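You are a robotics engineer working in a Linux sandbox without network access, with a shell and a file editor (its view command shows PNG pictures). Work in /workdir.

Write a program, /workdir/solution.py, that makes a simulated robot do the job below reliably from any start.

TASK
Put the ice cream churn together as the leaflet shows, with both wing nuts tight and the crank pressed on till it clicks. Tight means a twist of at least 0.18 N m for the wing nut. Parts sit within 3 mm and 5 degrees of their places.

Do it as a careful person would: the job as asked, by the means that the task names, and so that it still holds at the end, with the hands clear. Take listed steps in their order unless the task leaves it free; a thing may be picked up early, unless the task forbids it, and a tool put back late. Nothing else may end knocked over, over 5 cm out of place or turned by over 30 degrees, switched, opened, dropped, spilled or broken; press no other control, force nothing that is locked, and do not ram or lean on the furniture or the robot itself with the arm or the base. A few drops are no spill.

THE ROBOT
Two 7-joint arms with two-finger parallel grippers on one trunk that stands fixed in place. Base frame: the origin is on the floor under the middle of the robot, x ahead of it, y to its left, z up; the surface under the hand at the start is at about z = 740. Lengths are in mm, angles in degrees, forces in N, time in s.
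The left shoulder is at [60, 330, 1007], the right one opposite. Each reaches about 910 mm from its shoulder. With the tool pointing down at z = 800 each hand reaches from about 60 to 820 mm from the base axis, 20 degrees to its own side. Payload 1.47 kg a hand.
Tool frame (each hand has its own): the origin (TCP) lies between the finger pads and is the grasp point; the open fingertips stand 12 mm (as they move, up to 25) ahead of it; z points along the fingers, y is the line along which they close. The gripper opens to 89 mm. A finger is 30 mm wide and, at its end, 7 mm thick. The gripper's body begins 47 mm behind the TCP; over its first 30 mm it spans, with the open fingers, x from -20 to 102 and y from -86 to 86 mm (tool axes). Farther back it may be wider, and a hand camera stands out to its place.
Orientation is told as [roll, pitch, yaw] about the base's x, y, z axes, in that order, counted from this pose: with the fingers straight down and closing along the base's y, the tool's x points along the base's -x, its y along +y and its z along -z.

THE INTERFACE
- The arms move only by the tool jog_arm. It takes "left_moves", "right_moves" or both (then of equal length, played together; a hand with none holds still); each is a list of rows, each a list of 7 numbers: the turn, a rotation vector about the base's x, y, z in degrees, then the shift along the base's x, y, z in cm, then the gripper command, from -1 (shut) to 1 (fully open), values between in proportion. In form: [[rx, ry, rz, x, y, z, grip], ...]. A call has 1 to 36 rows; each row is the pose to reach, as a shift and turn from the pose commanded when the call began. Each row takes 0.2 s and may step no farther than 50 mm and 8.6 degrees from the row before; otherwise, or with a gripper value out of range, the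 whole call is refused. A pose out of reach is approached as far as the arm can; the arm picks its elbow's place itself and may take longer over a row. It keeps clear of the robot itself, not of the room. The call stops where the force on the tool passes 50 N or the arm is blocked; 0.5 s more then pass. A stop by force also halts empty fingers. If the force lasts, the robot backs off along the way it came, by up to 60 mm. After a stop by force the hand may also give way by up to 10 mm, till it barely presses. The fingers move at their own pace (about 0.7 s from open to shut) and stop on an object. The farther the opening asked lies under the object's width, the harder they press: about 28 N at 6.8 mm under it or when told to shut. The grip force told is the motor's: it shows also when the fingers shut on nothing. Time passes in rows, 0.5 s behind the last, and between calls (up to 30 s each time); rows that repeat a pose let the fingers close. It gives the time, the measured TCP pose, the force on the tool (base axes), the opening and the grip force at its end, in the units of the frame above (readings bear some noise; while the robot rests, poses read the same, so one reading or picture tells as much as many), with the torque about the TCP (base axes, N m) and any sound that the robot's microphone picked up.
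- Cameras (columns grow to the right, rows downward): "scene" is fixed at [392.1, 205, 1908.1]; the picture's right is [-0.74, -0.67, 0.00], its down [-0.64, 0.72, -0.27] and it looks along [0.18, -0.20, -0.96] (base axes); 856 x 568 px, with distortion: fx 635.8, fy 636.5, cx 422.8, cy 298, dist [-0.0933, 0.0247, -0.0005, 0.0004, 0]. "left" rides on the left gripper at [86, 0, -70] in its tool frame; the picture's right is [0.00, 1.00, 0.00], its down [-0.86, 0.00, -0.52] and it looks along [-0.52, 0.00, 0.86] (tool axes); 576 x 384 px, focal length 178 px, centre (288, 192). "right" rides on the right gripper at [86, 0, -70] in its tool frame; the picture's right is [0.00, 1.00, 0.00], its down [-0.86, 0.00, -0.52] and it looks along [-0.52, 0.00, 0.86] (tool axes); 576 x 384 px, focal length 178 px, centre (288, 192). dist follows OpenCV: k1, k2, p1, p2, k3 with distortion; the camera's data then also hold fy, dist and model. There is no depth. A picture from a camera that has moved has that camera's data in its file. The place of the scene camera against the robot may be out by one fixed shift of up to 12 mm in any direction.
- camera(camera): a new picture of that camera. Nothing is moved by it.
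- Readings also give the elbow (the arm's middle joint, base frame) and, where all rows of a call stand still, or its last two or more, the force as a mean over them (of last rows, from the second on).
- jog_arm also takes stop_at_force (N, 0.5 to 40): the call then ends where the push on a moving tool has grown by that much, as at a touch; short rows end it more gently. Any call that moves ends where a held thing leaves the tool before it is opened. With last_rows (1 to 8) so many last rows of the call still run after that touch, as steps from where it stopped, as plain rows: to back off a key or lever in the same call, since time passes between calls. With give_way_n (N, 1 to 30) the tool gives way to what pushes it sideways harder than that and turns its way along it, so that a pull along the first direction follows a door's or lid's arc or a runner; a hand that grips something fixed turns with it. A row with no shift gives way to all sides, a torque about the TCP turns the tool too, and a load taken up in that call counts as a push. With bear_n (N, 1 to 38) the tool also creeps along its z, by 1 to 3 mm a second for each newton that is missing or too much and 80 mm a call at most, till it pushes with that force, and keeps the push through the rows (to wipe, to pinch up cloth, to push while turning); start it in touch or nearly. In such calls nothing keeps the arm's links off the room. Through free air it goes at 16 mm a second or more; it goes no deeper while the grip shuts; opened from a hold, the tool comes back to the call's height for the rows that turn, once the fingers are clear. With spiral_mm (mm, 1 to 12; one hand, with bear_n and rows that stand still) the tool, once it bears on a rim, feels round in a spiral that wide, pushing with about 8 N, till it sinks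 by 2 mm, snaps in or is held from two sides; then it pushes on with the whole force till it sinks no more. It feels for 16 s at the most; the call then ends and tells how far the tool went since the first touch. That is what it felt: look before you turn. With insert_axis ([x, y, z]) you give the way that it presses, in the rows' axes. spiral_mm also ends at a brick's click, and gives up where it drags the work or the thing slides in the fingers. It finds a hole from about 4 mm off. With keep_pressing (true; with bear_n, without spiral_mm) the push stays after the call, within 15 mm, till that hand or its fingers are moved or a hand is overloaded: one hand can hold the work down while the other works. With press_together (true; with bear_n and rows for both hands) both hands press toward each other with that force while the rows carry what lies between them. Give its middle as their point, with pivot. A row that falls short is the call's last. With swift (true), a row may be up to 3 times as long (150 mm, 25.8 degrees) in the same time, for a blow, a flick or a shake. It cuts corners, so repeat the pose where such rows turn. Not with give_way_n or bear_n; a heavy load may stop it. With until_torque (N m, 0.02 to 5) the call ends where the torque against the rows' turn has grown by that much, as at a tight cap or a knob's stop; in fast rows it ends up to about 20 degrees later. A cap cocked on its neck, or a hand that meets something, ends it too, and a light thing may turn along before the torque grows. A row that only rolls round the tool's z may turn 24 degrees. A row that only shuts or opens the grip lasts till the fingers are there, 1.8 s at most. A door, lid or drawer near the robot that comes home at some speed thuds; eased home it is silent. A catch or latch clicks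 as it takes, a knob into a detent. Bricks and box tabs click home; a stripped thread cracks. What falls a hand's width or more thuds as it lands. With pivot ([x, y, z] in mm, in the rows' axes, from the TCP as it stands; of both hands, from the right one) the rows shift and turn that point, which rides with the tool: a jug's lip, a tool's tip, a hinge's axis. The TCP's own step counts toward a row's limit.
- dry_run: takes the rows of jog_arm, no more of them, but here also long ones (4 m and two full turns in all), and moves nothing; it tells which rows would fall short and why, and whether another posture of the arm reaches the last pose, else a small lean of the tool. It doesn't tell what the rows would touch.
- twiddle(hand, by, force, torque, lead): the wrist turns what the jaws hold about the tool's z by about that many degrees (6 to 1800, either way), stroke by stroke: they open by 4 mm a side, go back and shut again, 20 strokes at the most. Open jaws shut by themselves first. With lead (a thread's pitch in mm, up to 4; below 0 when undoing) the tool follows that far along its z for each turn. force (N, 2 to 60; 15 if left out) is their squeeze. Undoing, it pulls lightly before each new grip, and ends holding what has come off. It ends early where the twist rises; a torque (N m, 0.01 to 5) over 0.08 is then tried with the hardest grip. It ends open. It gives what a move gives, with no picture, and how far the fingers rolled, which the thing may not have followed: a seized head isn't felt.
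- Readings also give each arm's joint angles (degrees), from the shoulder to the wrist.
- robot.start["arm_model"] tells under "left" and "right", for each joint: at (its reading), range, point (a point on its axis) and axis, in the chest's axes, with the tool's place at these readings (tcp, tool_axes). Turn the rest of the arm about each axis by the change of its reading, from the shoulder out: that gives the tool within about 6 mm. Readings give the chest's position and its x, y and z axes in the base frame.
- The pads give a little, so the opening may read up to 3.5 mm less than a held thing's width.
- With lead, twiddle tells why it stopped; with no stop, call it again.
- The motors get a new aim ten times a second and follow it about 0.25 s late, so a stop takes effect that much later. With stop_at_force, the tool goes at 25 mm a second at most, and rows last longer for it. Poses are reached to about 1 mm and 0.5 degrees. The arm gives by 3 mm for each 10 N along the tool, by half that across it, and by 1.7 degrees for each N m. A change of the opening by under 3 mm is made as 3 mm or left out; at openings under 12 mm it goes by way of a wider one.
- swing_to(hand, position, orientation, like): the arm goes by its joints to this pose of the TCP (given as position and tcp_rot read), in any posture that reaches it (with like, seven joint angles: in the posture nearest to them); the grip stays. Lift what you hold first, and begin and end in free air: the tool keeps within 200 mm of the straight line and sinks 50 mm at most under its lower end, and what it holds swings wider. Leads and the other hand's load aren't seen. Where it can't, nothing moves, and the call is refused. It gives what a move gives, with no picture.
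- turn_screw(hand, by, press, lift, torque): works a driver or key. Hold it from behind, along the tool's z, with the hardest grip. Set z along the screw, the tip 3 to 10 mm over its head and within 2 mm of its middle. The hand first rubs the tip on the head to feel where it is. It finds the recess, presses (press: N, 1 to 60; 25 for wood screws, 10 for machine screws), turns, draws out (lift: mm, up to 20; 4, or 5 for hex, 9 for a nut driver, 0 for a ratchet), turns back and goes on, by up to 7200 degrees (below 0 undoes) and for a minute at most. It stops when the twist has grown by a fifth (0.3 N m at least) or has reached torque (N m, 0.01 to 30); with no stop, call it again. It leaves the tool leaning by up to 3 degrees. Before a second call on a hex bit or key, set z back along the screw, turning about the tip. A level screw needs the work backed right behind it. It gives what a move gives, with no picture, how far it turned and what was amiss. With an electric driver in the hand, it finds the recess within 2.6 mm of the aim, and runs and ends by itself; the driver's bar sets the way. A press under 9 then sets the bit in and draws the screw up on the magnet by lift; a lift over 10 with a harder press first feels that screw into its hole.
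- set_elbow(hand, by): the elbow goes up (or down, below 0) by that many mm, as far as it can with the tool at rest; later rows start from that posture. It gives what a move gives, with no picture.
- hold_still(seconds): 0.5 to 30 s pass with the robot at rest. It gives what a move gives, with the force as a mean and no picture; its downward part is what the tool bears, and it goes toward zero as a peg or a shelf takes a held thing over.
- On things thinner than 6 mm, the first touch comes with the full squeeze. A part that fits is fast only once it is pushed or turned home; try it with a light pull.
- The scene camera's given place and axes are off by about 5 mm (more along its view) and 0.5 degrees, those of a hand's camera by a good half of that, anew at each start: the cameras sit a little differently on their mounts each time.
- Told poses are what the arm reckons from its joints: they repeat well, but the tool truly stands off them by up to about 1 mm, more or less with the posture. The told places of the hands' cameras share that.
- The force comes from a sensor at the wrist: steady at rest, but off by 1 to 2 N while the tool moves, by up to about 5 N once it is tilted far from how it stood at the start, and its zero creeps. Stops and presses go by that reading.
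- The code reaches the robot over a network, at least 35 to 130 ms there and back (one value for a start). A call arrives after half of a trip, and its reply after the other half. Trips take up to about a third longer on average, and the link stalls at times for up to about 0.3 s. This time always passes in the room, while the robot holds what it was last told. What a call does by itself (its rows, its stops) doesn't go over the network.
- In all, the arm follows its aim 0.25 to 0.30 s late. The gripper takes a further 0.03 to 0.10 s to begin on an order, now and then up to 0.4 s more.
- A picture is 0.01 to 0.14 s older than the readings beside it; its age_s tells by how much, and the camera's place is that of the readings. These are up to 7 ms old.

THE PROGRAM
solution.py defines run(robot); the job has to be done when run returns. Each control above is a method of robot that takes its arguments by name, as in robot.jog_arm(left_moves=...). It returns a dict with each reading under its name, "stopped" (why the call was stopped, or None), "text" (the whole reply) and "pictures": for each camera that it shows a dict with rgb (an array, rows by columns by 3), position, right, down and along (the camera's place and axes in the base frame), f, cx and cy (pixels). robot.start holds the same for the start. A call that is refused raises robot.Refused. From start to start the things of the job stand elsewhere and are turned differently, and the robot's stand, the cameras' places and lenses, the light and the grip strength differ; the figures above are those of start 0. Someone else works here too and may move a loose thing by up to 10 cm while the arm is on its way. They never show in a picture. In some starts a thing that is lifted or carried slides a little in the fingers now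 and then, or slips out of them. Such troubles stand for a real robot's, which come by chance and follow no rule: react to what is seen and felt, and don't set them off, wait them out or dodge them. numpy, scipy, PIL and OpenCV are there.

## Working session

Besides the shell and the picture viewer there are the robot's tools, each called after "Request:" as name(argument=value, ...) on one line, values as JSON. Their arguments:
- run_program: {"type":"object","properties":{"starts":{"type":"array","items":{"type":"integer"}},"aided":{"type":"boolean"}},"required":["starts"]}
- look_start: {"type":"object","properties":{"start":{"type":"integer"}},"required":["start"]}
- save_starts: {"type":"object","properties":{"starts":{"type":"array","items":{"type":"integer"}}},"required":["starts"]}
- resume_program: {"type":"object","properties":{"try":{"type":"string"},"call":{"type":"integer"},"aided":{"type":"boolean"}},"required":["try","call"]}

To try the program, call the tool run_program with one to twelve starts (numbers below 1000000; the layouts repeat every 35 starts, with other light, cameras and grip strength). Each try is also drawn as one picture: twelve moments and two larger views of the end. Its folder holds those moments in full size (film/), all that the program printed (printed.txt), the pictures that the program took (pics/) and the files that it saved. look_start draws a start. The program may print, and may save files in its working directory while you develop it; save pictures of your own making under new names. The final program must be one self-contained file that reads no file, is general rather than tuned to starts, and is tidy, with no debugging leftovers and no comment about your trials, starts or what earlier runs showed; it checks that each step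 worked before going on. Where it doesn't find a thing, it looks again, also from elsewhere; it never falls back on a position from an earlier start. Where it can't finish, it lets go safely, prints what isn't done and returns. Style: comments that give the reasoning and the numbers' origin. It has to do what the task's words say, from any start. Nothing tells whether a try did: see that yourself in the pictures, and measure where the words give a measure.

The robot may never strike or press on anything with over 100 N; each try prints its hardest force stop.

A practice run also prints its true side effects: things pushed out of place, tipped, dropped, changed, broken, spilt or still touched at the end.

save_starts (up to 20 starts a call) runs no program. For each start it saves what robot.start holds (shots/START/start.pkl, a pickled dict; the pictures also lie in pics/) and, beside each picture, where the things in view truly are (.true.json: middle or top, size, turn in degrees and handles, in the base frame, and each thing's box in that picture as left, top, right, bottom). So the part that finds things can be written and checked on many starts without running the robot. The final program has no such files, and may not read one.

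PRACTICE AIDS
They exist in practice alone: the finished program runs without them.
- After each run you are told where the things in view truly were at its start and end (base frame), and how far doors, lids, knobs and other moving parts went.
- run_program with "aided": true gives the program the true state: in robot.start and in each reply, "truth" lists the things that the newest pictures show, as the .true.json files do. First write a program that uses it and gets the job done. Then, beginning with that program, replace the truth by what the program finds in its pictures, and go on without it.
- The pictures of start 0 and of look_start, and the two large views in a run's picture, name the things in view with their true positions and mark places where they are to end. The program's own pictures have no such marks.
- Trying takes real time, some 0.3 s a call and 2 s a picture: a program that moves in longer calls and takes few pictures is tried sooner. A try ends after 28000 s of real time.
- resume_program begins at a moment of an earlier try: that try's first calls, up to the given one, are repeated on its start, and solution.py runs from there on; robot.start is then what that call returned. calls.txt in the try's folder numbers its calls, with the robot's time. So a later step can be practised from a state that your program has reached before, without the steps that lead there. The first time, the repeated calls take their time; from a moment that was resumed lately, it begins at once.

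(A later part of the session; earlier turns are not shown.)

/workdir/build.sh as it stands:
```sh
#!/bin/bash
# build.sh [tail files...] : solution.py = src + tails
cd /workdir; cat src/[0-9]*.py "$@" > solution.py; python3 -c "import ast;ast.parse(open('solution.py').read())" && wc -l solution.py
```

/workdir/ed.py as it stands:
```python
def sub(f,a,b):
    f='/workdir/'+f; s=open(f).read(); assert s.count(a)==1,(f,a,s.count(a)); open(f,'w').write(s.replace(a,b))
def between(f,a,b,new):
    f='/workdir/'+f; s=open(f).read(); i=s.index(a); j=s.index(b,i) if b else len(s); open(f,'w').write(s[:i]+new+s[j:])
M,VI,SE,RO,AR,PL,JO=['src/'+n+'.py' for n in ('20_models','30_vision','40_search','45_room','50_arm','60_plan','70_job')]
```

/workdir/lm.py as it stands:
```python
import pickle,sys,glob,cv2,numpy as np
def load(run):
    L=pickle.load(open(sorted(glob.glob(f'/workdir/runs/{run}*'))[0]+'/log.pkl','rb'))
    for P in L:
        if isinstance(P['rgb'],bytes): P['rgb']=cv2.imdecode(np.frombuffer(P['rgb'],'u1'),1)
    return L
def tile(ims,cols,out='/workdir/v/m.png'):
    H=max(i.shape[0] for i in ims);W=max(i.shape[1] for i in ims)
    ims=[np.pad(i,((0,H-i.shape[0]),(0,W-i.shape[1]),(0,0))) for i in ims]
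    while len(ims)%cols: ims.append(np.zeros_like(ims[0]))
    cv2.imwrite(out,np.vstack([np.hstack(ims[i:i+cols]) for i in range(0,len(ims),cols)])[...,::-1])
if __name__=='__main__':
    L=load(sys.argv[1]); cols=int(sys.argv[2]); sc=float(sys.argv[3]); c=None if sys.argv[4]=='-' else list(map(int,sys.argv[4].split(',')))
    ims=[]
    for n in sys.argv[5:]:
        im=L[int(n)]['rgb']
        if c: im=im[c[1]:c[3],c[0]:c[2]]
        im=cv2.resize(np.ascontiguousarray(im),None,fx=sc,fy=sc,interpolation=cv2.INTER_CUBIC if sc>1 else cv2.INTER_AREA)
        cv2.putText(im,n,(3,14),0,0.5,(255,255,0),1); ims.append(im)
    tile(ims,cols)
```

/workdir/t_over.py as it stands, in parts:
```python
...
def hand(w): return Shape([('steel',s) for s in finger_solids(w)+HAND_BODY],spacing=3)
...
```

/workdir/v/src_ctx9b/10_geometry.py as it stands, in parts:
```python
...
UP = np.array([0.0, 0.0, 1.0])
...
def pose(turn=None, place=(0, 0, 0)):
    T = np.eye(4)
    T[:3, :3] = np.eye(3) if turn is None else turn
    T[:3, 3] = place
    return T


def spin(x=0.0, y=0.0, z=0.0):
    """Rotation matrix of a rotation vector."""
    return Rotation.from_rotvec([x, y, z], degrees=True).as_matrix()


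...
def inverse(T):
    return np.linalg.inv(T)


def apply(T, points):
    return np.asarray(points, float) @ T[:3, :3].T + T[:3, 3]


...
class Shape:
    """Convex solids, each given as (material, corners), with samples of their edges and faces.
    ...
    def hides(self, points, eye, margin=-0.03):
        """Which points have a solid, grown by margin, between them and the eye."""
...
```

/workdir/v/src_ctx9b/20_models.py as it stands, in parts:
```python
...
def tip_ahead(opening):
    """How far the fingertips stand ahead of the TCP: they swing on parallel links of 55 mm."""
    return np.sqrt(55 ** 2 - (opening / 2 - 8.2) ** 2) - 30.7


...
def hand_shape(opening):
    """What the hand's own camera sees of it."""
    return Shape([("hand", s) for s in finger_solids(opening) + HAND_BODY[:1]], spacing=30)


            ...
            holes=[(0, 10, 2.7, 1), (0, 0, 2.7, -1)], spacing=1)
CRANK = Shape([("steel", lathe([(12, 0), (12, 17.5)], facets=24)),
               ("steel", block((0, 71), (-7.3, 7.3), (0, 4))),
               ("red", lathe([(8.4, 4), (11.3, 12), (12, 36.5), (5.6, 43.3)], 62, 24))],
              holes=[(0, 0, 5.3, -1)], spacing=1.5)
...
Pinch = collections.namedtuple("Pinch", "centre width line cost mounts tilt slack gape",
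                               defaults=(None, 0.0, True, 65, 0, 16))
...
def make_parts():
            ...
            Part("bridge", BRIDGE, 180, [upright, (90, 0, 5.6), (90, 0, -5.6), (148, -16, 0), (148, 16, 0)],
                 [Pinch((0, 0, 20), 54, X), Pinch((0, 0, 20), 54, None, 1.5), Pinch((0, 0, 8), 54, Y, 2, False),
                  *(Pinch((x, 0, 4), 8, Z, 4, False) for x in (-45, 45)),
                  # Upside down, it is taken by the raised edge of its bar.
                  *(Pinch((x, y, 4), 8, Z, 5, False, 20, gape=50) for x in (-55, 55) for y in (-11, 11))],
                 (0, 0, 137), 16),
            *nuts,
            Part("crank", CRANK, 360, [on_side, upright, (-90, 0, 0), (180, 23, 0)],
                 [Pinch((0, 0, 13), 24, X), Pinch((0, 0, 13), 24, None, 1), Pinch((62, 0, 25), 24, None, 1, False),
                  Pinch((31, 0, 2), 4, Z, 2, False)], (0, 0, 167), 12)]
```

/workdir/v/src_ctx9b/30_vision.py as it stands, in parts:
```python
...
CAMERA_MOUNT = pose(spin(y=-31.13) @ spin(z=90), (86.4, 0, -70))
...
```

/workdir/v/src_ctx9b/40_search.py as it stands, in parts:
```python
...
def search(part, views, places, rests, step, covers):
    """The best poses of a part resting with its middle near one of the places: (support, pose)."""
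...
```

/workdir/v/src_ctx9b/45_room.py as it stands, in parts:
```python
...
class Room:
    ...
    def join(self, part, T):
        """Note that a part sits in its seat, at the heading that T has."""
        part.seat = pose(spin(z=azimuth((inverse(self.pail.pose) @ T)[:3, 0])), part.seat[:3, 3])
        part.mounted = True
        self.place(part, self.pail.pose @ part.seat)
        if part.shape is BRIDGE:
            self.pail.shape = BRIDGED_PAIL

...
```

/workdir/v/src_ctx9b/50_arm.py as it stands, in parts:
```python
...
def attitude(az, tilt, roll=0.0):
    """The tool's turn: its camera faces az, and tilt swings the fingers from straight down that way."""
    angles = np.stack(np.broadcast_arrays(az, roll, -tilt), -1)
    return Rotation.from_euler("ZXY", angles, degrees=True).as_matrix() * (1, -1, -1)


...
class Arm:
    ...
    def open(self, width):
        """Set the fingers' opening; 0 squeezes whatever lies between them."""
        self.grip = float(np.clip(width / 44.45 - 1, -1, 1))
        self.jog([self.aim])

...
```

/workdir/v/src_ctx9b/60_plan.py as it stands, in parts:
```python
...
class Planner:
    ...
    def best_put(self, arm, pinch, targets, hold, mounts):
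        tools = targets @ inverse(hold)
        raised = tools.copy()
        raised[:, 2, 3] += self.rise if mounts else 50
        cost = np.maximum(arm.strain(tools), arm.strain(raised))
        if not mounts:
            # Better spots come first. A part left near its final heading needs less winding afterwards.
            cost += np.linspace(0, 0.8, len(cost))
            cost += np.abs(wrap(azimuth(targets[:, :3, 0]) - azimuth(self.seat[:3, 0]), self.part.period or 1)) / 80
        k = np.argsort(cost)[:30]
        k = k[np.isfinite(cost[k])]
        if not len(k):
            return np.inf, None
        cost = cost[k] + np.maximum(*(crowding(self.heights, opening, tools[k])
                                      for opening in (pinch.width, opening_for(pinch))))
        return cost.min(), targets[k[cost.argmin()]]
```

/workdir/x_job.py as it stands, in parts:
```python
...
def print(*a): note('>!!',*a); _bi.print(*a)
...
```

Request:
run_program(starts=[211,212,213,217,225,230,234,236,237,244,242,239], aided=true)

```text
start 211: the program ran to its end; ended at 1007 s after 544 calls; force stops 1, the hardest at 51 N; side effects: none; picture: runs/036_start211/film.png
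truly, at the start (base frame, mm): cream can middle [736.0, 109.0, 792.0], turned 33.0 degrees; dasher middle [505.0, 118.0, 809.0], turned 49.0 degrees; can lid middle [482.0, -165.0, 752.0], turned 3.0 degrees; gear bridge middle [692.0, -387.0, 761.0], turned -90.0 degrees; wing nut middle [461.0, -1.0, 747.0], turned -6.0 degrees; wing nut middle [612.0, -428.0, 747.0], turned -23.0 degrees; crank middle [592.0, -262.0, 752.0], turned -18.0 degrees; ice cream pail middle [655.0, -100.0, 816.0], turned -90.0 degrees
truly, at the end (base frame, mm): cream can middle [655.0, -99.0, 804.0], turned 14.0 degrees; can lid middle [656.0, -99.0, 861.0], turned 74.0 degrees; gear bridge middle [655.0, -99.0, 898.0], turned -91.0 degrees; wing nut middle [656.0, -2.0, 896.0], turned 22.0 degrees; wing nut middle [653.0, -196.0, 896.0], turned 68.0 degrees; crank middle [654.0, -129.0, 929.0], turned -93.0 degrees
crank: it slipped out of the fingers
crank: it did not click
The churn is put together.

start 212: the program ran to its end; ended at 1038 s after 547 calls; force stops 0; side effects: none; picture: runs/036_start212/film.png
truly, at the start (base frame, mm): cream can middle [559.0, 86.0, 792.0], turned 49.0 degrees; dasher middle [380.0, 177.0, 809.0], turned 44.0 degrees; can lid middle [633.0, 253.0, 752.0], turned 144.0 degrees; gear bridge middle [605.0, -358.0, 761.0], turned -121.0 degrees; wing nut middle [435.0, -72.0, 747.0], turned -66.0 degrees; wing nut middle [764.0, -28.0, 747.0], turned 41.0 degrees; crank middle [757.0, -362.0, 752.0], turned -91.0 degrees; ice cream pail middle [605.0, -100.0, 816.0], turned -90.0 degrees
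truly, at the end (base frame, mm): cream can middle [606.0, -99.0, 804.0], turned 9.0 degrees; can lid middle [606.0, -99.0, 861.0], turned 114.0 degrees; gear bridge middle [605.0, -99.0, 898.0], turned -89.0 degrees; wing nut middle [607.0, -196.0, 896.0], turned 90.0 degrees; wing nut middle [604.0, -2.0, 896.0], turned 96.0 degrees; crank middle [607.0, -130.0, 929.0], turned -87.0 degrees; wafer tin middle [665.0, 460.0, 800.0], turned -62.0 degrees
lid: it has been moved
left wing nut: the fingers did not close on it
left wing nut: it slipped out of the fingers
The churn is put together.

start 213: the program ran to its end; ended at 1000 s after 499 calls; force stops 0; side effects: none; picture: runs/036_start213/film.png
truly, at the start (base frame, mm): cream can middle [505.0, -25.0, 792.0], turned 39.0 degrees; dasher middle [760.0, 277.0, 809.0], turned 164.0 degrees; can lid middle [613.0, 159.0, 752.0], turned 155.0 degrees; gear bridge middle [734.0, -447.0, 761.0], turned -76.0 degrees; wing nut middle [468.0, -172.0, 747.0], turned -164.0 degrees; wing nut middle [464.0, -238.0, 747.0], turned 44.0 degrees; crank middle [670.0, -277.0, 752.0], turned 27.0 degrees; ice cream pail middle [655.0, -100.0, 816.0], turned -90.0 degrees
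truly, at the end (base frame, mm): cream can middle [655.0, -101.0, 804.0], turned 48.0 degrees; can lid middle [656.0, -101.0, 861.0], turned 138.0 degrees; gear bridge middle [656.0, -101.0, 898.0], turned -91.0 degrees; wing nut middle [657.0, -4.0, 896.0], turned 53.0 degrees; wing nut middle [654.0, -198.0, 896.0], turned 76.0 degrees; crank middle [656.0, -132.0, 929.0], turned -91.0 degrees
dasher: the arm fell short
The churn is put together.

start 217: the program ran to its end; ended at 1220 s after 693 calls; force stops 0; side effects: none; picture: runs/036_start217/film.png
truly, at the start (base frame, mm): cream can middle [538.0, 189.0, 792.0], turned -35.0 degrees; dasher middle [452.0, -99.0, 809.0], turned 64.0 degrees; can lid middle [757.0, 152.0, 752.0], turned -8.0 degrees; gear bridge middle [695.0, -318.0, 761.0], turned 179.0 degrees; wing nut middle [668.0, -427.0, 747.0], turned -34.0 degrees; wing nut middle [531.0, -114.0, 747.0], turned 58.0 degrees; crank middle [796.0, -117.0, 752.0], turned -95.0 degrees; ice cream pail middle [655.0, -100.0, 816.0], turned -90.0 degrees
truly, at the end (base frame, mm): cream can middle [620.0, -99.0, 804.0], turned 21.0 degrees; can lid middle [621.0, -99.0, 861.0], turned -26.0 degrees; gear bridge middle [619.0, -98.0, 898.0], turned -90.0 degrees; wing nut middle [619.0, -196.0, 896.0], turned -95.0 degrees; wing nut middle [618.0, -2.0, 896.0], turned 24.0 degrees; crank middle [623.0, -129.0, 929.0], turned -83.0 degrees
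can: it slipped out of the fingers
lid: it slipped out of the fingers
right wing nut: it keeps moving
right wing nut: it slipped out of the fingers
crank: it slipped out of the fingers
The churn is put together.

start 225: the program ran to its end; ended at 1099 s after 612 calls; force stops 0; side effects: none; picture: runs/036_start225/film.png
truly, at the start (base frame, mm): cream can middle [679.0, 406.0, 792.0], turned 171.0 degrees; dasher middle [624.0, 314.0, 809.0], turned -10.0 degrees; can lid middle [567.0, -167.0, 752.0], turned 125.0 degrees; gear bridge middle [733.0, -207.0, 761.0], turned 99.0 degrees; wing nut middle [530.0, 21.0, 747.0], turned 100.0 degrees; wing nut middle [538.0, -348.0, 747.0], turned -54.0 degrees; crank middle [792.0, 74.0, 752.0], turned 83.0 degrees; ice cream pail middle [655.0, 50.0, 816.0], turned -90.0 degrees
truly, at the end (base frame, mm): cream can middle [621.0, 53.0, 804.0], turned 124.0 degrees; can lid middle [621.0, 52.0, 861.0], turned 125.0 degrees; gear bridge middle [620.0, 54.0, 898.0], turned 92.0 degrees; wing nut middle [618.0, 150.0, 896.0], turned 42.0 degrees; wing nut middle [623.0, -44.0, 896.0], turned 89.0 degrees; crank middle [621.0, 23.0, 929.0], turned -88.0 degrees
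bridge: it has been moved
left wing nut: the fingers did not close on it
The churn is put together.

start 230: the program ran to its end; ended at 1140 s after 648 calls; force stops 0; side effects: none; picture: runs/036_start230/film.png
truly, at the start (base frame, mm): cream can middle [460.0, 62.0, 792.0], turned 126.0 degrees; dasher middle [749.0, 253.0, 809.0], turned 17.0 degrees; can lid middle [606.0, 423.0, 752.0], turned 86.0 degrees; gear bridge middle [741.0, -220.0, 761.0], turned -84.0 degrees; wing nut middle [567.0, -163.0, 747.0], turned 13.0 degrees; wing nut middle [433.0, -76.0, 747.0], turned -123.0 degrees; crank middle [781.0, 12.0, 752.0], turned 79.0 degrees; ice cream pail middle [655.0, 50.0, 816.0], turned -90.0 degrees
truly, at the end (base frame, mm): cream can middle [620.0, 50.0, 804.0], turned 120.0 degrees; can lid middle [620.0, 49.0, 861.0], turned 15.0 degrees; gear bridge middle [619.0, 50.0, 898.0], turned -90.0 degrees; wing nut middle [618.0, -47.0, 896.0], turned 54.0 degrees; wing nut middle [620.0, 147.0, 896.0], turned 85.0 degrees; crank middle [620.0, 19.0, 929.0], turned -90.0 degrees
lid: it slipped out of the fingers
lid: it slipped out of the fingers
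right wing nut: there is no free way
crank: there is no free way
crank: it slipped out of the fingers
The churn is put together.

start 234: the program ran to its end; ended at 1010 s after 544 calls; force stops 0; side effects: none; picture: runs/036_start234/film.png
truly, at the start (base frame, mm): cream can middle [629.0, 270.0, 792.0], turned 14.0 degrees; dasher middle [493.0, 409.0, 809.0], turned -35.0 degrees; can lid middle [446.0, 267.0, 752.0], turned -103.0 degrees; gear bridge middle [710.0, -225.0, 761.0], turned 117.0 degrees; wing nut middle [460.0, -15.0, 747.0], turned -34.0 degrees; wing nut middle [734.0, -19.0, 747.0], turned -154.0 degrees; crank middle [525.0, -207.0, 752.0], turned -25.0 degrees; ice cream pail middle [605.0, 50.0, 816.0], turned -90.0 degrees
truly, at the end (base frame, mm): cream can middle [573.0, 47.0, 804.0], turned -20.0 degrees; can lid middle [574.0, 47.0, 861.0], turned -143.0 degrees; gear bridge middle [572.0, 47.0, 898.0], turned 91.0 degrees; wing nut middle [571.0, 144.0, 896.0], turned 73.0 degrees; wing nut middle [573.0, -50.0, 896.0], turned 88.0 degrees; crank middle [573.0, 16.0, 929.0], turned -89.0 degrees; toffee tin middle [665.0, -510.0, 790.0], turned -118.0 degrees
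left wing nut: it has been moved
left wing nut: it slipped out of the fingers
crank: it slipped out of the fingers
The churn is put together.

start 236: the program ran to its end; ended at 1107 s after 650 calls; force stops 0; side effects: none; picture: runs/036_start236/film.png
truly, at the start (base frame, mm): cream can middle [682.0, 217.0, 792.0], turned 168.0 degrees; dasher middle [487.0, 82.0, 809.0], turned 8.0 degrees; can lid middle [548.0, 231.0, 752.0], turned -144.0 degrees; gear bridge middle [759.0, -309.0, 761.0], turned -108.0 degrees; wing nut middle [579.0, -235.0, 747.0], turned 11.0 degrees; wing nut middle [397.0, -197.0, 747.0], turned 128.0 degrees; crank middle [433.0, -60.0, 752.0], turned -48.0 degrees; ice cream pail middle [655.0, 0.0, 816.0], turned -90.0 degrees
truly, at the end (base frame, mm): cream can middle [658.0, 1.0, 804.0], turned 130.0 degrees; can lid middle [659.0, 0.0, 861.0], turned -162.0 degrees; gear bridge middle [659.0, 2.0, 898.0], turned -91.0 degrees; wing nut middle [656.0, -96.0, 896.0], turned 159.0 degrees; wing nut middle [660.0, 98.0, 896.0], turned 50.0 degrees; crank middle [657.0, -29.0, 929.0], turned -93.0 degrees
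bridge: it slipped out of the fingers
bridge: it slipped out of the fingers
bridge: it has been moved
right wing nut: it slipped out of the fingers
right wing nut: it slipped out of the fingers
crank: it slipped out of the fingers
crank: it slipped out of the fingers
The churn is put together.

start 237: the program ran to its end; ended at 957 s after 503 calls; force stops 0; side effects: none; picture: runs/036_start237/film.png
truly, at the start (base frame, mm): cream can middle [575.0, 233.0, 792.0], turned -75.0 degrees; dasher middle [510.0, 348.0, 809.0], turned -130.0 degrees; can lid middle [436.0, -8.0, 752.0], turned 132.0 degrees; gear bridge middle [593.0, -312.0, 761.0], turned 165.0 degrees; wing nut middle [635.0, -223.0, 747.0], turned -34.0 degrees; wing nut middle [804.0, -225.0, 747.0], turned -66.0 degrees; crank middle [679.0, -141.0, 752.0], turned 167.0 degrees; ice cream pail middle [655.0, 50.0, 816.0], turned -90.0 degrees
truly, at the end (base frame, mm): cream can middle [656.0, 49.0, 804.0], turned -99.0 degrees; can lid middle [655.0, 50.0, 861.0], turned 125.0 degrees; gear bridge middle [656.0, 49.0, 898.0], turned 90.0 degrees; wing nut middle [657.0, 146.0, 896.0], turned 42.0 degrees; wing nut middle [655.0, -48.0, 896.0], turned 175.0 degrees; crank middle [654.0, 18.0, 929.0], turned -92.0 degrees
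right wing nut: it slipped out of the fingers
crank: it has been moved
crank: it slipped out of the fingers
The churn is put together.

start 244: the program ran to its end; ended at 969 s after 527 calls; force stops 0; side effects: none; picture: runs/036_start244/film.png
truly, at the start (base frame, mm): cream can middle [510.0, 64.0, 792.0], turned -88.0 degrees; dasher middle [834.0, 467.0, 809.0], turned 110.0 degrees; can lid middle [547.0, 278.0, 752.0], turned 98.0 degrees; gear bridge middle [791.0, -150.0, 761.0], turned -85.0 degrees; wing nut middle [690.0, -53.0, 747.0], turned 157.0 degrees; wing nut middle [551.0, -214.0, 747.0], turned 76.0 degrees; crank middle [615.0, -97.0, 752.0], turned 89.0 degrees; ice cream pail middle [705.0, 100.0, 816.0], turned -90.0 degrees
truly, at the end (base frame, mm): cream can middle [666.0, 109.0, 804.0], turned -106.0 degrees; can lid middle [667.0, 109.0, 861.0], turned 65.0 degrees; gear bridge middle [666.0, 108.0, 898.0], turned -92.0 degrees; wing nut middle [669.0, 206.0, 896.0], turned 76.0 degrees; wing nut middle [662.0, 12.0, 896.0], turned 99.0 degrees; crank middle [665.0, 77.0, 929.0], turned -91.0 degrees
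The churn is put together.

start 242: the program ran to its end; ended at 1150 s after 640 calls; force stops 0; side effects: none; picture: runs/036_start242/film.png
truly, at the start (base frame, mm): cream can middle [596.0, 299.0, 792.0], turned -166.0 degrees; dasher middle [727.0, 427.0, 809.0], turned -47.0 degrees; can lid middle [413.0, -20.0, 752.0], turned 104.0 degrees; gear bridge middle [646.0, -310.0, 761.0], turned -180.0 degrees; wing nut middle [568.0, 203.0, 747.0], turned 24.0 degrees; wing nut middle [544.0, -165.0, 747.0], turned 88.0 degrees; crank middle [649.0, -109.0, 752.0], turned 145.0 degrees; ice cream pail middle [605.0, 50.0, 816.0], turned -90.0 degrees
truly, at the end (base frame, mm): cream can middle [615.0, 50.0, 804.0], turned 166.0 degrees; can lid middle [614.0, 50.0, 861.0], turned 136.0 degrees; gear bridge middle [615.0, 49.0, 898.0], turned 95.0 degrees; wing nut middle [605.0, 145.0, 896.0], turned 131.0 degrees; wing nut middle [625.0, -48.0, 896.0], turned 79.0 degrees; crank middle [618.0, 19.0, 929.0], turned -85.0 degrees; toffee tin middle [665.0, -510.0, 790.0], turned -118.0 degrees
dasher: it slipped out of the fingers
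left wing nut: it slipped out of the fingers
crank: it slipped out of the fingers
crank: the arm fell short
The churn is put together.

start 239: the program ran to its end; ended at 890 s after 485 calls; force stops 0; side effects: none; picture: runs/036_start239/film.png
truly, at the start (base frame, mm): cream can middle [676.0, 77.0, 792.0], turned 27.0 degrees; dasher middle [676.0, 196.0, 809.0], turned -77.0 degrees; can lid middle [475.0, 169.0, 752.0], turned -5.0 degrees; gear bridge middle [726.0, -397.0, 761.0], turned 96.0 degrees; wing nut middle [734.0, -177.0, 747.0], turned -131.0 degrees; wing nut middle [500.0, -259.0, 747.0], turned 133.0 degrees; crank middle [419.0, -151.0, 752.0], turned 147.0 degrees; ice cream pail middle [605.0, -100.0, 816.0], turned -90.0 degrees; wafer tin middle [665.0, 460.0, 800.0], turned -62.0 degrees
truly, at the end (base frame, mm): cream can middle [607.0, -99.0, 804.0], turned 32.0 degrees; can lid middle [607.0, -99.0, 861.0], turned -9.0 degrees; gear bridge middle [607.0, -99.0, 898.0], turned 88.0 degrees; wing nut middle [609.0, -2.0, 896.0], turned 3.0 degrees; wing nut middle [603.0, -196.0, 896.0], turned 47.0 degrees; crank middle [607.0, -130.0, 929.0], turned -91.0 degrees; wafer tin middle [665.0, 460.0, 800.0], turned -62.0 degrees
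right wing nut: it slipped out of the fingers
left wing nut: it slipped out of the fingers
The churn is put together.
```

```bash
cd /workdir; n=$(grep -n "plan crank.* M " runs/036_start217/dev.txt | tail -1 | cut -d: -f1); tail -n +$n runs/036_start217/dev.txt | grep -v "^#[0-9]* dry" | sed -e 's/|J [^|]*|/|/' | cut -c1-175 | head -60
```

```text
> plan crank L11 r M c6.3 az18 t15 r0>az40 t15 px-7 d4.0 w24 
#664 1180 r 1 |p 695.2 -59.3 939.6|a 16.4 19.9 0.0|F 0.8 0.5 0.8|M -0.07 0.15 -0.04|o 38.8|  
#666 1183 r 7 |p 797.3 -87.6 820.8|a 17.8 15.0 0.1|F 0.5 0.7 0.7|M -0.10 0.09 -0.04|o 38.8|  
#667 pic 94 right 
> confirm crank None max-1.00 last-1.00 d 0.0 0.0 0.0 err -0.7 -2.5 -0.1 t0 y-113 
> hover True roll-0 (796.4 -87.8 739.9) yaw-112 lean0.0 
#668 1184 r 2 |p 798.4 -87.7 820.5|a 17.8 15.0 0.1|F 0.3 0.7 0.7|M -0.10 0.06 -0.04|o 38.8|  
#669 1187 r 12 {'stop_at_force': 6}|p 798.0 -87.5 774.3|a 17.8 15.0 0.1|F 0.5 0.4 0.8|M -0.06 0.09 -0.03|o 38.8|  
#670 1188 r 1 |p 797.7 -87.5 773.8|a 17.8 15.0 0.1|F 0.5 0.2 1.1|M -0.04 0.12 -0.03|o 23.9|  
#671 1189 r 3 |p 798.2 -87.5 813.8|a 17.9 15.0 0.2|F 0.7 0.4 0.2|M -0.04 0.12 -0.04|o 23.9|  
#673 1195 r 17 |p 620.6 -99.4 973.3|a 40.2 14.9 0.0|F 0.8 0.3 0.2|M -0.04 0.13 -0.01|o 23.6|  
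#674 pic 95 right 
> check_hold crank pinch moved -3.1 -0.2 0.9 turn -0.0 9.4 -0.1 agree 0.86 err -2.2 -3.6 -3.3 t7 y-88 
> confirm pail True max0.82 last0.82 d -0.0 -0.4 0.4 err 1.5 -1.2 0.1 t0 y-90 
#675 1197 r 3 |p 624.8 -95.6 972.4|a 39.4 5.5 0.1|F 0.4 0.1 -0.1|M 0.00 0.06 -0.01|o 23.9|  
#676 1198 r 2 |p 624.8 -96.3 963.8|a 39.4 5.5 0.1|F 0.6 0.1 0.0|M 0.00 0.09 0.00|o 23.9|  
#677 pic 96 right 
> check_hold crank pinch moved -1.4 -0.0 0.1 turn 0.1 3.7 -1.0 agree 0.86 err -3.7 -3.9 -3.7 t1 y-87 
> confirm pail True max0.81 last0.81 d -0.1 0.2 -0.0 err 1.3 -0.9 0.0 t0 y-90 
#678 1199 r 2 |p 626.5 -94.4 964.4|a 38.9 1.6 0.0|F 0.7 0.0 -0.1|M 0.02 0.11 0.00|o 23.9|  
#679 1200 r 2 |p 626.3 -94.4 959.0|a 38.8 1.6 0.0|F 0.2 0.1 -0.2|M 0.01 0.03 0.00|o 23.9|  
#680 1202 r 7 {'stop_at_force': 7}|p 625.8 -94.7 949.0|a 38.9 1.6 0.0|F -1.3 -0.1 4.0|M -0.08 0.16 0.00|o 23.9|  
#681 pic 97 right 
> check_hold crank pinch moved 0.6 0.1 0.5 turn -0.1 -3.4 0.0 agree 0.87 err -4.4 -4.7 -3.3 t8 y-87 
#682 1206 r 14 {'stop_at_force': 15}|p 625.3 -95.1 940.0|a 38.8 1.5 -0.3|F -4.7 -2.7 6.5|M -0.19 0.08 -0.01|o 23.6|  
#683 1210 r 18 {'stop_at_force': 24}|p 625.8 -94.6 937.1|a 38.4 1.8 -0.4|F -7.3 -3.6 17.7|M -0.23 0.35 -0.08|o 23.6|  {'heard': 'snap'}
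#684 1211 r 1 |p 625.8 -94.5 937.1|a 38.4 1.8 -0.5|F 0.3 0.1 1.0|M -0.04 0.08 -0.01|o 23.6|  
#685 1212 r 1 |p 625.8 -94.6 937.1|a 38.4 1.8 -0.4|F 0.4 0.2 0.4|M -0.03 0.07 0.00|o 41.4|  
#686 1213 r 3 |p 625.1 -94.4 981.5|a 38.4 1.8 -0.5|F 0.6 0.2 0.5|M -0.04 0.09 0.00|o 41.4|  
#687 pic 98 right 
> find_off_table crank True n17 (618.6 -100.2 904.3) yaw-87 lean2.8 0.69 err -4.0 -3.5 -3.1 t0 y-83 
> misfit crank 1.35 local (0.3 -0.8 -2.7) yaw3 lean2.9 err -4.0 -3.5 -3.1 t0 y-83 
> hands_clear 
#688 1215 r 1 |p 625.1 -94.6 981.3|a 38.4 1.8 -0.4|F 0.5 0.2 0.5|M -0.04 0.09 0.00|o 59.7|  
#689 1216 r 3 |p 624.4 -95.4 1026.2|a 38.4 1.8 -0.5|F 0.6 0.1 0.3|M -0.02 0.09 -0.01|o 59.7|  
#691 1220 r 16 |p 299.9 -480.2 1049.5|a -0.1 -0.1 0.2|F 0.5 0.3 0.4|M -0.05 0.08 0.00|o 59.7|  
>!! The churn is put together.
```

```bash
cd /workdir; export OMP_NUM_THREADS=1; cat t28.py | head -40; python3 lm.py 036_start217 2 2 138,130,438,330 95 96 97 98
```

```text
from t27 import *
for r in R:
    if r[2]!='lying': continue
    v=view(r); T=truth(r,DASHER); T=fit(DASHER,T,[v],[3,3,.3,.01,.01,3],reaches=(3,2,1.5))
    F=T@pose(spin(x=180),88*UP); F2=fit(DASHER,F,[v],[30,30,.3,.01,.01,20]); T2=F2@pose(spin(x=180),88*UP)
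    print(r[0][-5:],r[1],'%.1f'%v.pixel_size(T[:3,3]),'agree %.2f'%agreement(DASHER,T,v)[0],'true %.2f false %.2f | from false fit: true %.2f false %.2f'%tuple(stem_vote(X,v,[]) for X in (T,F,T2,F2)),(T2-T)[:3,3])
```

View /workdir/v/m.png

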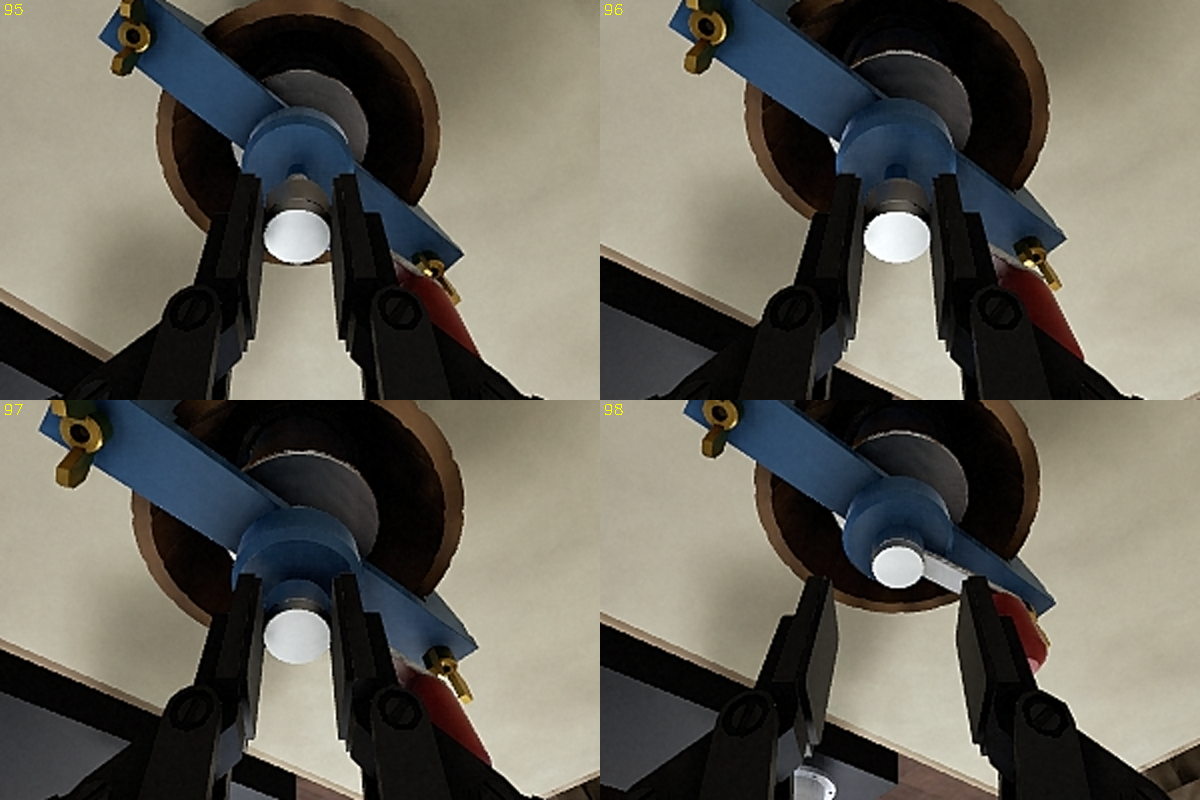

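```bash
cd /workdir; cat > t32.py <<'E'
import glob,re,sys
for f in sorted(sum((glob.glob(f'runs/{r}_*/dev.txt') for r in sys.argv[1:]),[])):
    L=[l for l in open(f) if l.startswith('>')]
    ks=[i for i,l in enumerate(L) if re.match(r'> plan crank .* M ',l)]
    if not ks: continue
    t=L[ks[-1]:]; ch=[l for l in t if 'check_hold' in l]; fo=[l for l in t if 'find_off_table crank True' in l]; pl=[l for l in t if 'confirm pail' in l and 'err' in l]
    if not(fo and pl and ch): print(f,'?'); continue
    y=lambda l:int(re.search(r' y(-?\d+)',l.split('err')[1])[1]); w=lambda a:(a+90)%180-90
    print(f[5:17].replace('start',''),' '.join(t[0].split()[4:13]),'| hold err',ch[-1].split('err')[1].split('y')[0],'off %d'%w(y(ch[-1])-y(pl[-1])),'| end %d'%w(y(fo[-1])-y(pl[-1])))
E
python3 t32.py 029 030 036
```

```text
029_106 r M c4.0 az-16 t5 r0>az-20 t5 px-3 d7.0 | hold err  -2.0 -0.4 -1.0 t1  off 2 | end 3
029_111 l M c3.7 az-38 t5 r0>az-3 t5 px0 d7.0 | hold err  -0.6 -1.9 -0.0 t1  off 1 | end 2
029_117 l M c4.8 az-11 t10 r0>az0 t10 px-0 d7.0 | hold err  -1.1 -2.3 -0.3 t2  off 0 | end 0
029_118 l M c4.4 az-101 t10 r-0>az4 t10 px-0 d7.0 | hold err  -0.8 -1.5 -0.8 t0  off 0 | end 1
029_119 l M c4.0 az-95 t5 r0>az-0 t5 px0 d7.0 | hold err  -1.4 -1.1 -1.6 t2  off 0 | end 0
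029_121 l M c4.2 az-88 t-0 r0>az-1 t0 px-3 d7.0 | hold err  -0.8 -1.2 -0.2 t3  off -2 | end -2
029_124 r M c4.1 az-21 t5 r0>az-1 t5 px-0 d7.0 | hold err  -1.1 -2.1 1.8 t1  off 1 | end 1
029_125 l M c3.9 az-13 t10 r0>az-22 t10 px-3 d7.0 | hold err  -2.0 -2.4 -0.8 t1  off 1 | end 1
029_129 r M c3.8 az5 t5 r0>az0 t5 px-0 d7.0 | hold err  -1.6 -2.4 -0.4 t1  off 1 | end 1
029_131 l M c3.8 az-30 t10 r0>az-29 t10 px-3 d7.0 | hold err  -0.6 -1.0 -0.5 t5  off -1 | end -2
029_132 l M c4.8 az-103 t10 r0>az4 t10 px0 d7.0 | hold err  -1.4 -1.7 -0.6 t2  off 8 | end 8
030_120 l M c4.0 az-72 t-0 r0>az-57 t-0 px-3 d7.0 | hold err  -0.0 0.5 -2.0 t2  off 0 | end 1
030_139 l M c4.2 az8 t5 r0>az-2 t5 px0 d7.0 | hold err  -1.4 -2.2 -0.1 t1  off 1 | end 1
030_200 l M c4.0 az-93 t5 r0>az0 t5 px-0 d7.0 | hold err  -1.4 -1.5 -0.0 t1  off 1 | end 1
030_201 l M c3.9 az-18 t10 r0>az-1 t10 px3 d7.0 | hold err  -1.1 -0.9 -0.4 t1  off 0 | end 0
030_202 l M c3.7 az-31 t5 r0>az0 t5 px0 d7.0 | hold err  -0.4 -1.1 0.2 t0  off 1 | end 1
030_203 l M c4.0 az-28 t5 r0>az-20 t5 px3 d7.0 | hold err  -1.3 -1.6 -0.4 t1  off 1 | end 1
030_205 l M c5.3 az-104 t10 r0>az-1 t10 px3 d7.0 | hold err  -0.8 -1.6 -0.8 t1  off 1 | end 1
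030_206 r M c3.9 az11 t5 r0>az0 t5 px-0 d7.0 | hold err  -1.0 -1.3 -1.6 t3  off -2 | end -3
030_207 l M c3.7 az-29 t5 r0>az-0 t5 px0 d7.0 | hold err  -1.3 -2.4 -1.1 t0  off 0 | end 1
030_208 r M c4.1 az-13 t5 r0>az-0 t5 px0 d7.0 | hold err  -1.2 -2.2 0.4 t0  off 1 | end 1
030_210 l M c3.8 az-45 t10 r0>az-46 t10 px0 d7.0 | hold err  -0.2 -0.6 -1.7 t0  off 0 | end 1
036_211 r M c4.7 az2 t10 r0>az-1 t10 px-0 d7.0 | hold err  -0.8 -1.3 -0.7 t3  off -1 | end -2
036_212 r M c4.2 az-2 t10 r0>az1 t10 px3 d7.0 | hold err  -0.3 -1.1 -0.3 t3  off 1 | end 2
036_213 r M c4.9 az7 t5 r0>az111 t5 px-3 d7.0 | hold err  0.2 -0.6 1.5 t2  off 0 | end 0
036_217 r M c6.3 az18 t15 r0>az40 t15 px-7 d4.0 | hold err  -4.4 -4.7 -3.3 t8  off 3 | end 7
036_225 l M c4.1 az-11 t5 r0>az1 t5 px-0 d7.0 | hold err  -0.8 -1.9 0.8 t0  off 1 | end 1
036_230 l M c3.8 az-7 t5 r0>az-0 t5 px-0 d7.0 | hold err  -1.5 -2.4 -0.7 t0  off 1 | end 1
036_234 r M c3.8 az22 t-0 r0>az20 t0 px-3 d7.0 | hold err  -0.2 -1.3 1.5 t1  off 1 | end 1
036_236 l M c3.9 az-14 t10 r-0>az-34 t10 px-3 d7.0 | hold err  -1.4 -2.2 -1.6 t3  off 0 | end -2
036_237 l M c4.6 az-113 t5 r0>az-34 t5 px3 d7.0 | hold err  -0.8 -1.5 -1.1 t2  off -1 | end -2
036_239 l M c4.7 az-104 t10 r0>az-1 t10 px-0 d7.0 | hold err  -1.1 -2.1 -0.1 t0  off 1 | end 1
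036_242 l M c3.9 az-15 t5 r0>az-63 t5 px3 d7.0 | hold err  0.2 -0.8 -0.7 t2  off 0 | end -1
036_244 l M c4.0 az-35 t5 r0>az-25 t5 px-3 d7.0 | hold err  -1.1 -1.4 -0.4 t1  off 1 | end 1
```

```bash
cd /workdir; sed -n '/^def fit(/,/^def /p' src/30_vision.py; grep -B14 -m1 "did not click" runs/036_start211/dev.txt | grep -v "^#[0-9]* dry" | sed -e 's/|J [^|]*|/|/' | cut -c1-190
```

```text
def fit(shape, T, views, spread, axes=np.eye(3), reaches=(5, 4, 3, 2, 1.5), covers=(), about=None):
    """Refine a shape's pose. spread: mm along and degrees about the given axes."""
    pivot = apply(T, shape.middle) if about is None else about

    def moved(x):
        return nudge(axes @ x[:3], axes @ x[3:], pivot) @ T

    return moved(adjust(lambda x: [(v, moved, *outline_in(v, shape, moved(x), covers)) for v in views],
                        spread, reaches))


@functools.lru_cache(None)
def pad_outline(opening):
> check_hold crank pinch moved -1.1 -0.1 1.2 turn 0.0 -0.5 -0.2 agree 0.78 err -0.7 -3.9 -5.1 t5 y-91 
#487 905 r 14 {'stop_at_force': 15}|p 654.7 -97.0 939.6|a 62.6 15.1 -0.1|F -2.0 -2.5 6.0|M -0.20 -0.03 -0.02|o 23.6|  
#488 910 r 18 {'stop_at_force': 24}|p 655.6 -96.4 937.3|a 62.6 15.3 -0.1|F -7.5 -5.3 18.3|M -0.27 0.00 -0.02|o 23.6|  
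#489 914 r 21 {'stop_at_force': 32}|p 656.1 -95.4 935.2|a 62.6 15.4 -0.2|F -11.3 -6.6 35.2|M -0.42 0.38 -0.01|o 23.2|  
#490 918 r 25 {'stop_at_force': 40}|p 656.2 -95.3 935.3|a 62.7 15.4 -0.2|F -3.8 -1.5 2.9|M -0.19 -0.08 -0.04|o 23.2| stopped in row 15 (right hand): the force on the tool passed its limit at
#491 918 r 1 |p 656.2 -95.3 935.3|a 62.7 15.4 -0.2|F -4.4 -1.6 3.5|M -0.20 -0.08 -0.05|o 23.2|  {'stops so far': '1, the hardest at 51 N'}
#493 924 r 22 |p 508.4 249.4 804.3|a 66.2 15.5 0.2|F -0.7 1.0 -0.8|M -0.11 -0.10 -0.05|o 23.2|  {'stops so far': '1, the hardest at 51 N'}
#494 925 r 1 |p 508.5 249.4 804.0|a 66.2 15.5 0.3|F -0.6 1.1 -0.6|M -0.14 -0.08 -0.04|o 23.2|  {'stops so far': '1, the hardest at 51 N'}
#495 pic 66 right 
> check_hold crank pinch moved -1.8 -0.3 -4.6 turn -0.3 3.5 1.8 agree 0.70 err -0.8 -3.4 -3.5 t5 y-91 
#496 926 r 2 |p 510.0 252.7 785.1|a 68.0 12.0 0.0|F -1.1 1.1 -0.5|M -0.13 -0.16 -0.04|o 23.2|  {'stops so far': '1, the hardest at 51 N'}
#497 930 r 11 {'stop_at_force': 3}|p 510.5 252.9 767.8|a 68.0 12.0 0.0|F -0.5 1.5 0.1|M -0.16 -0.10 -0.04|o 23.2| stopped in row 11 (right hand): FORCE;  {'stops so far': '1, the hardest at 
#498 931 r 1 |p 510.5 252.9 767.8|a 68.0 12.0 0.0|F -0.7 1.2 -0.1|M -0.17 -0.10 -0.04|o 41.9|  {'stops so far': '1, the hardest at 51 N'}
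#499 932 r 3 |p 507.6 248.2 812.3|a 68.0 12.0 0.0|F -0.4 1.2 0.1|M -0.16 -0.06 -0.03|o 41.9|  {'stops so far': '1, the hardest at 51 N'}
>!! crank: it did not click
```

```bash
cd /workdir; export OMP_NUM_THREADS=1; grep "^>" runs/029_start132/dev.txt | tail -14 | cut -c1-150; sed -n '/def hides/,/^    def /p' src/10_geometry.py; grep -n "CAMERA_MOUNT" src/*.py | head -3; sed -n '/^def outline_in/,/^def /p' src/30_vision.py; cat > t33.py <<'E'
from lib import *
eye=CAMERA_MOUNT[:3,3]; H=hand_shape(24)
pts=CRANK.edge[CRANK.edge[:,0]>30]
for tilt in (0,15,-10):
  out=[]
  for a in range(0,181,15):
    tool=pose(attitude(0,tilt)); T=pose(spin(z=a)); T[:3,3]=apply(tool,(0,0,tip_ahead(24)-7))-13*UP
    hold=inverse(tool)@T
    out.append('%d:%.2f/%d'%(a,H.hides(apply(hold,pts),eye).mean(),H.hides(apply(hold,np.array([[62,0,25.]])),eye)[0]))
  print(tilt,' '.join(out))
E
python3 t33.py
```

```text
> confirm crank True max0.78 last0.78 d -0.0 0.3 0.1 err -1.3 0.6 0.0 t0 y168 
> hover True roll0 (519.8 117.2 740.0) yaw167 lean0.2 
> check_hold crank pinch moved -1.1 0.6 -0.1 turn 0.1 -0.3 -0.0 agree 0.78 err -1.0 -1.7 -0.2 t0 y-85 
> confirm pail True max0.76 last0.76 d 0.1 1.0 0.3 err -0.6 0.6 0.2 t0 y-86 
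> check_hold crank pinch moved -0.0 0.2 0.3 turn 0.0 2.6 -0.4 agree 0.76 err -0.7 -2.1 -0.6 t1 y-85 
> confirm pail True max0.75 last0.75 d 0.1 0.2 0.0 err -0.5 0.8 0.3 t0 y-86 
> check_hold crank pinch moved -0.0 0.1 0.1 turn -0.1 -2.4 0.5 agree 0.80 err -1.4 -1.7 -0.6 t2 y-86 
> find_off_table crank True n17 (621.8 -21.3 905.6) yaw-87 lean1.7 0.75 err -1.0 -0.9 -1.0 t0 y-86 
> misfit crank 0.74 local (2.0 -0.8 -1.6) yaw-1 lean1.7 err -1.0 -0.9 -1.0 t0 y-86 
> slide_pail 29.4 73.0 -0.0
> confirm pail True max0.79 last0.79 d -0.4 -0.8 -0.0 err -0.9 0.1 0.2 t0 y-86 
> confirm pail True max0.40 last0.40 d 1.8 -0.6 -0.2 err 3.1 9.2 -0.0 t0 y-94 
> hands_clear 
>!! The churn is put together.
    def hides(self, points, eye, margin=-0.03):
        """Which points have a solid, grown by margin, between them and the eye."""
        hidden = np.zeros(len(points), bool)
        for planes in self.planes:
            near = points @ planes[:, :3].T + planes[:, 3] - margin
            far = planes[:, :3] @ eye + planes[:, 3] - margin
            crossing = near / np.where(near == far, 1e-9, near - far)
            enters = np.where(near > far, crossing, 0).max(1)
            leaves = np.where(near <= far, crossing, 1).min(1)
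            hidden |= np.maximum(enters, 0) < np.minimum(leaves, 1)
        return hidden

    def depth(self, points):
src/30_vision.py:6:CAMERA_MOUNT = pose(spin(y=-31.13) @ spin(z=90), (86.4, 0, -70))
src/30_vision.py:28:        self.tool = pose(Rotation.from_matrix(axes @ CAMERA_MOUNT[:3, :3].T).as_matrix(), tcp)
src/30_vision.py:37:        self.set_mount(CAMERA_MOUNT)
def outline_in(view, shape, T, covers=()):
    """Points and tangents of the edges of a shape that the view shows, in the shape's frame."""
    k = shape.visible_edges(apply(inverse(T), view.eye))
    points = apply(T, shape.edge[k])
    pixels = view.project(points)
    shown = ((pixels > 4) & (pixels < view.size - 5)).all(1)
    for cover, place in [(view.hand, view.tool), *covers]:
        local = inverse(place)
        # Grown a little, so that the cover's own outline is not taken for the shape's.
        margin = 1.0 if cover is view.hand else 0.3
        shown[shown] = ~cover.hides(apply(local, points[shown]), apply(local, view.eye), margin)
    return shape.edge[k[shown]], shape.tangent[k[shown]]


def normals_in(view, points, tangents):
0 0:0.00/0 15:0.00/0 30:0.00/0 45:0.00/0 60:0.00/0 75:0.00/0 90:0.00/0 105:0.11/0 120:0.54/1 135:0.98/1 150:0.87/1 165:0.32/0 180:0.01/0
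15 0:0.00/0 15:0.00/0 30:0.00/0 45:0.00/0 60:0.00/0 75:0.00/0 90:0.00/0 105:0.06/0 120:0.61/1 135:1.00/1 150:0.87/1 165:0.50/0 180:0.29/0
-10 0:0.00/0 15:0.00/0 30:0.00/0 45:0.00/0 60:0.00/0 75:0.00/0 90:0.00/0 105:0.12/0 120:0.47/1 135:0.89/1 150:0.89/1 165:0.36/0 180:0.00/0
```

```bash
cd /workdir; export OMP_NUM_THREADS=1; PYTHONPATH=. python3 - <<'E'
from ed import *
sub(PL,'''        if not mounts:
            # Better spots come first.''','''        if mounts and self.part.shape is CRANK:
            # With its knob hidden behind a finger, it is hard to see how the crank sits in the hand.
            cost += 4 * hand_shape(pinch.width).hides(apply(hold, np.array([KNOB])), CAMERA_MOUNT[:3, 3])
        if not mounts:
            # Better spots come first.''')
sub(M,'''CRANK = Shape([''','''KNOB = (62, 0, 25)
CRANK = Shape([''')
sub(M,'''(5.6, 43.3)], 62, 24))]''','''(5.6, 43.3)], KNOB[0], 24))]''')
sub(M,"Pinch((62, 0, 25), 24, None, 1, False)","Pinch(KNOB, 24, None, 1, False)")
E
./build.sh devtail.py x_job.py; grep "plan crank" runs/036_start211/dev.txt | cut -c1-100;  grep "hover" runs/036_start211/dev.txt | tail -3; timeout 500 python3 t20.py 7,6,1,800,-118,-112 7,6,1,800,-118,-70 7,6,1,780,-218,-112 1,6,1,500,250,-112 1,6,1,500,-250,30 1,6,1,700,250,70 1,6,1,700,-350,-150 1,6,1,450,0,100 | cut -c1-260
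```

```text
2249 solution.py
> plan crank L11 r lean0@490,-170 c5.1 az72 t60 r0>az-8 t-30 px-7 d9.2 w24 
> plan crank L11 r M c4.1 az-8 t5 r0>az-1 t5 px3 d7.0 w24 [5s]
> plan crank L11 l lean0@506,247 c4.5 az2 t55 r0>az2 t-35 px-10 d12.7 w24 
> plan crank L11 r M c4.4 az67 t20 r0>az63 t20 px-7 d7.0 w24 [5s]
> plan crank L11 r M c4.7 az2 t10 r0>az-1 t10 px-0 d7.0 w24 [5s]
> hover True roll-0 (479.1 -123.8 751.9) yaw-88 lean90.0 
> hover True roll-0 (505.8 246.2 740.1) yaw-87 lean0.1 
> hover True roll0 (507.4 249.5 740.0) yaw-88 lean0.3 
(7, 6, 1, 800, -118, -70) crank 58s ok r lean0@474,16 c3.4 az63 t55>az43 t55 px3 d13.0 w24 ; r M c3.9 az-0 t5>az0 t5 px0 d7.0 w24
(7, 6, 1, 800, -118, -112) crank 59s ok r lean0@459,-74 c4.4 az78 t50>az100 t50 px-0 d13.0 w24 ; r M c3.9 az-0 t10>az0 t10 px0 d7.0 w24
(7, 6, 1, 780, -218, -112) crank 2s ok r M c6.4 az-4 t10>az18 t10 px-3 d4.0 w24
(1, 6, 1, 500, 250, -112) crank 5s ok l M c5.0 az-22 t25>az0 t25 px0 d4.0 w24
(1, 6, 1, 500, -250, 30) crank 6s ok r M c4.5 az69 t5>az-51 t5 px0 d7.0 w24
(1, 6, 1, 700, 250, 70) crank 4s ok l M c7.0 az110 t15>az-50 t15 px-3 d7.0 w24
(1, 6, 1, 700, -350, -150) crank 3s ok r M c4.0 az-60 t5>az0 t5 px-0 d7.0 w24
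(1, 6, 1, 450, 0, 100) crank 9s ok r M c5.5 az112 t10>az-78 t10 px-3 d7.0 w24
```

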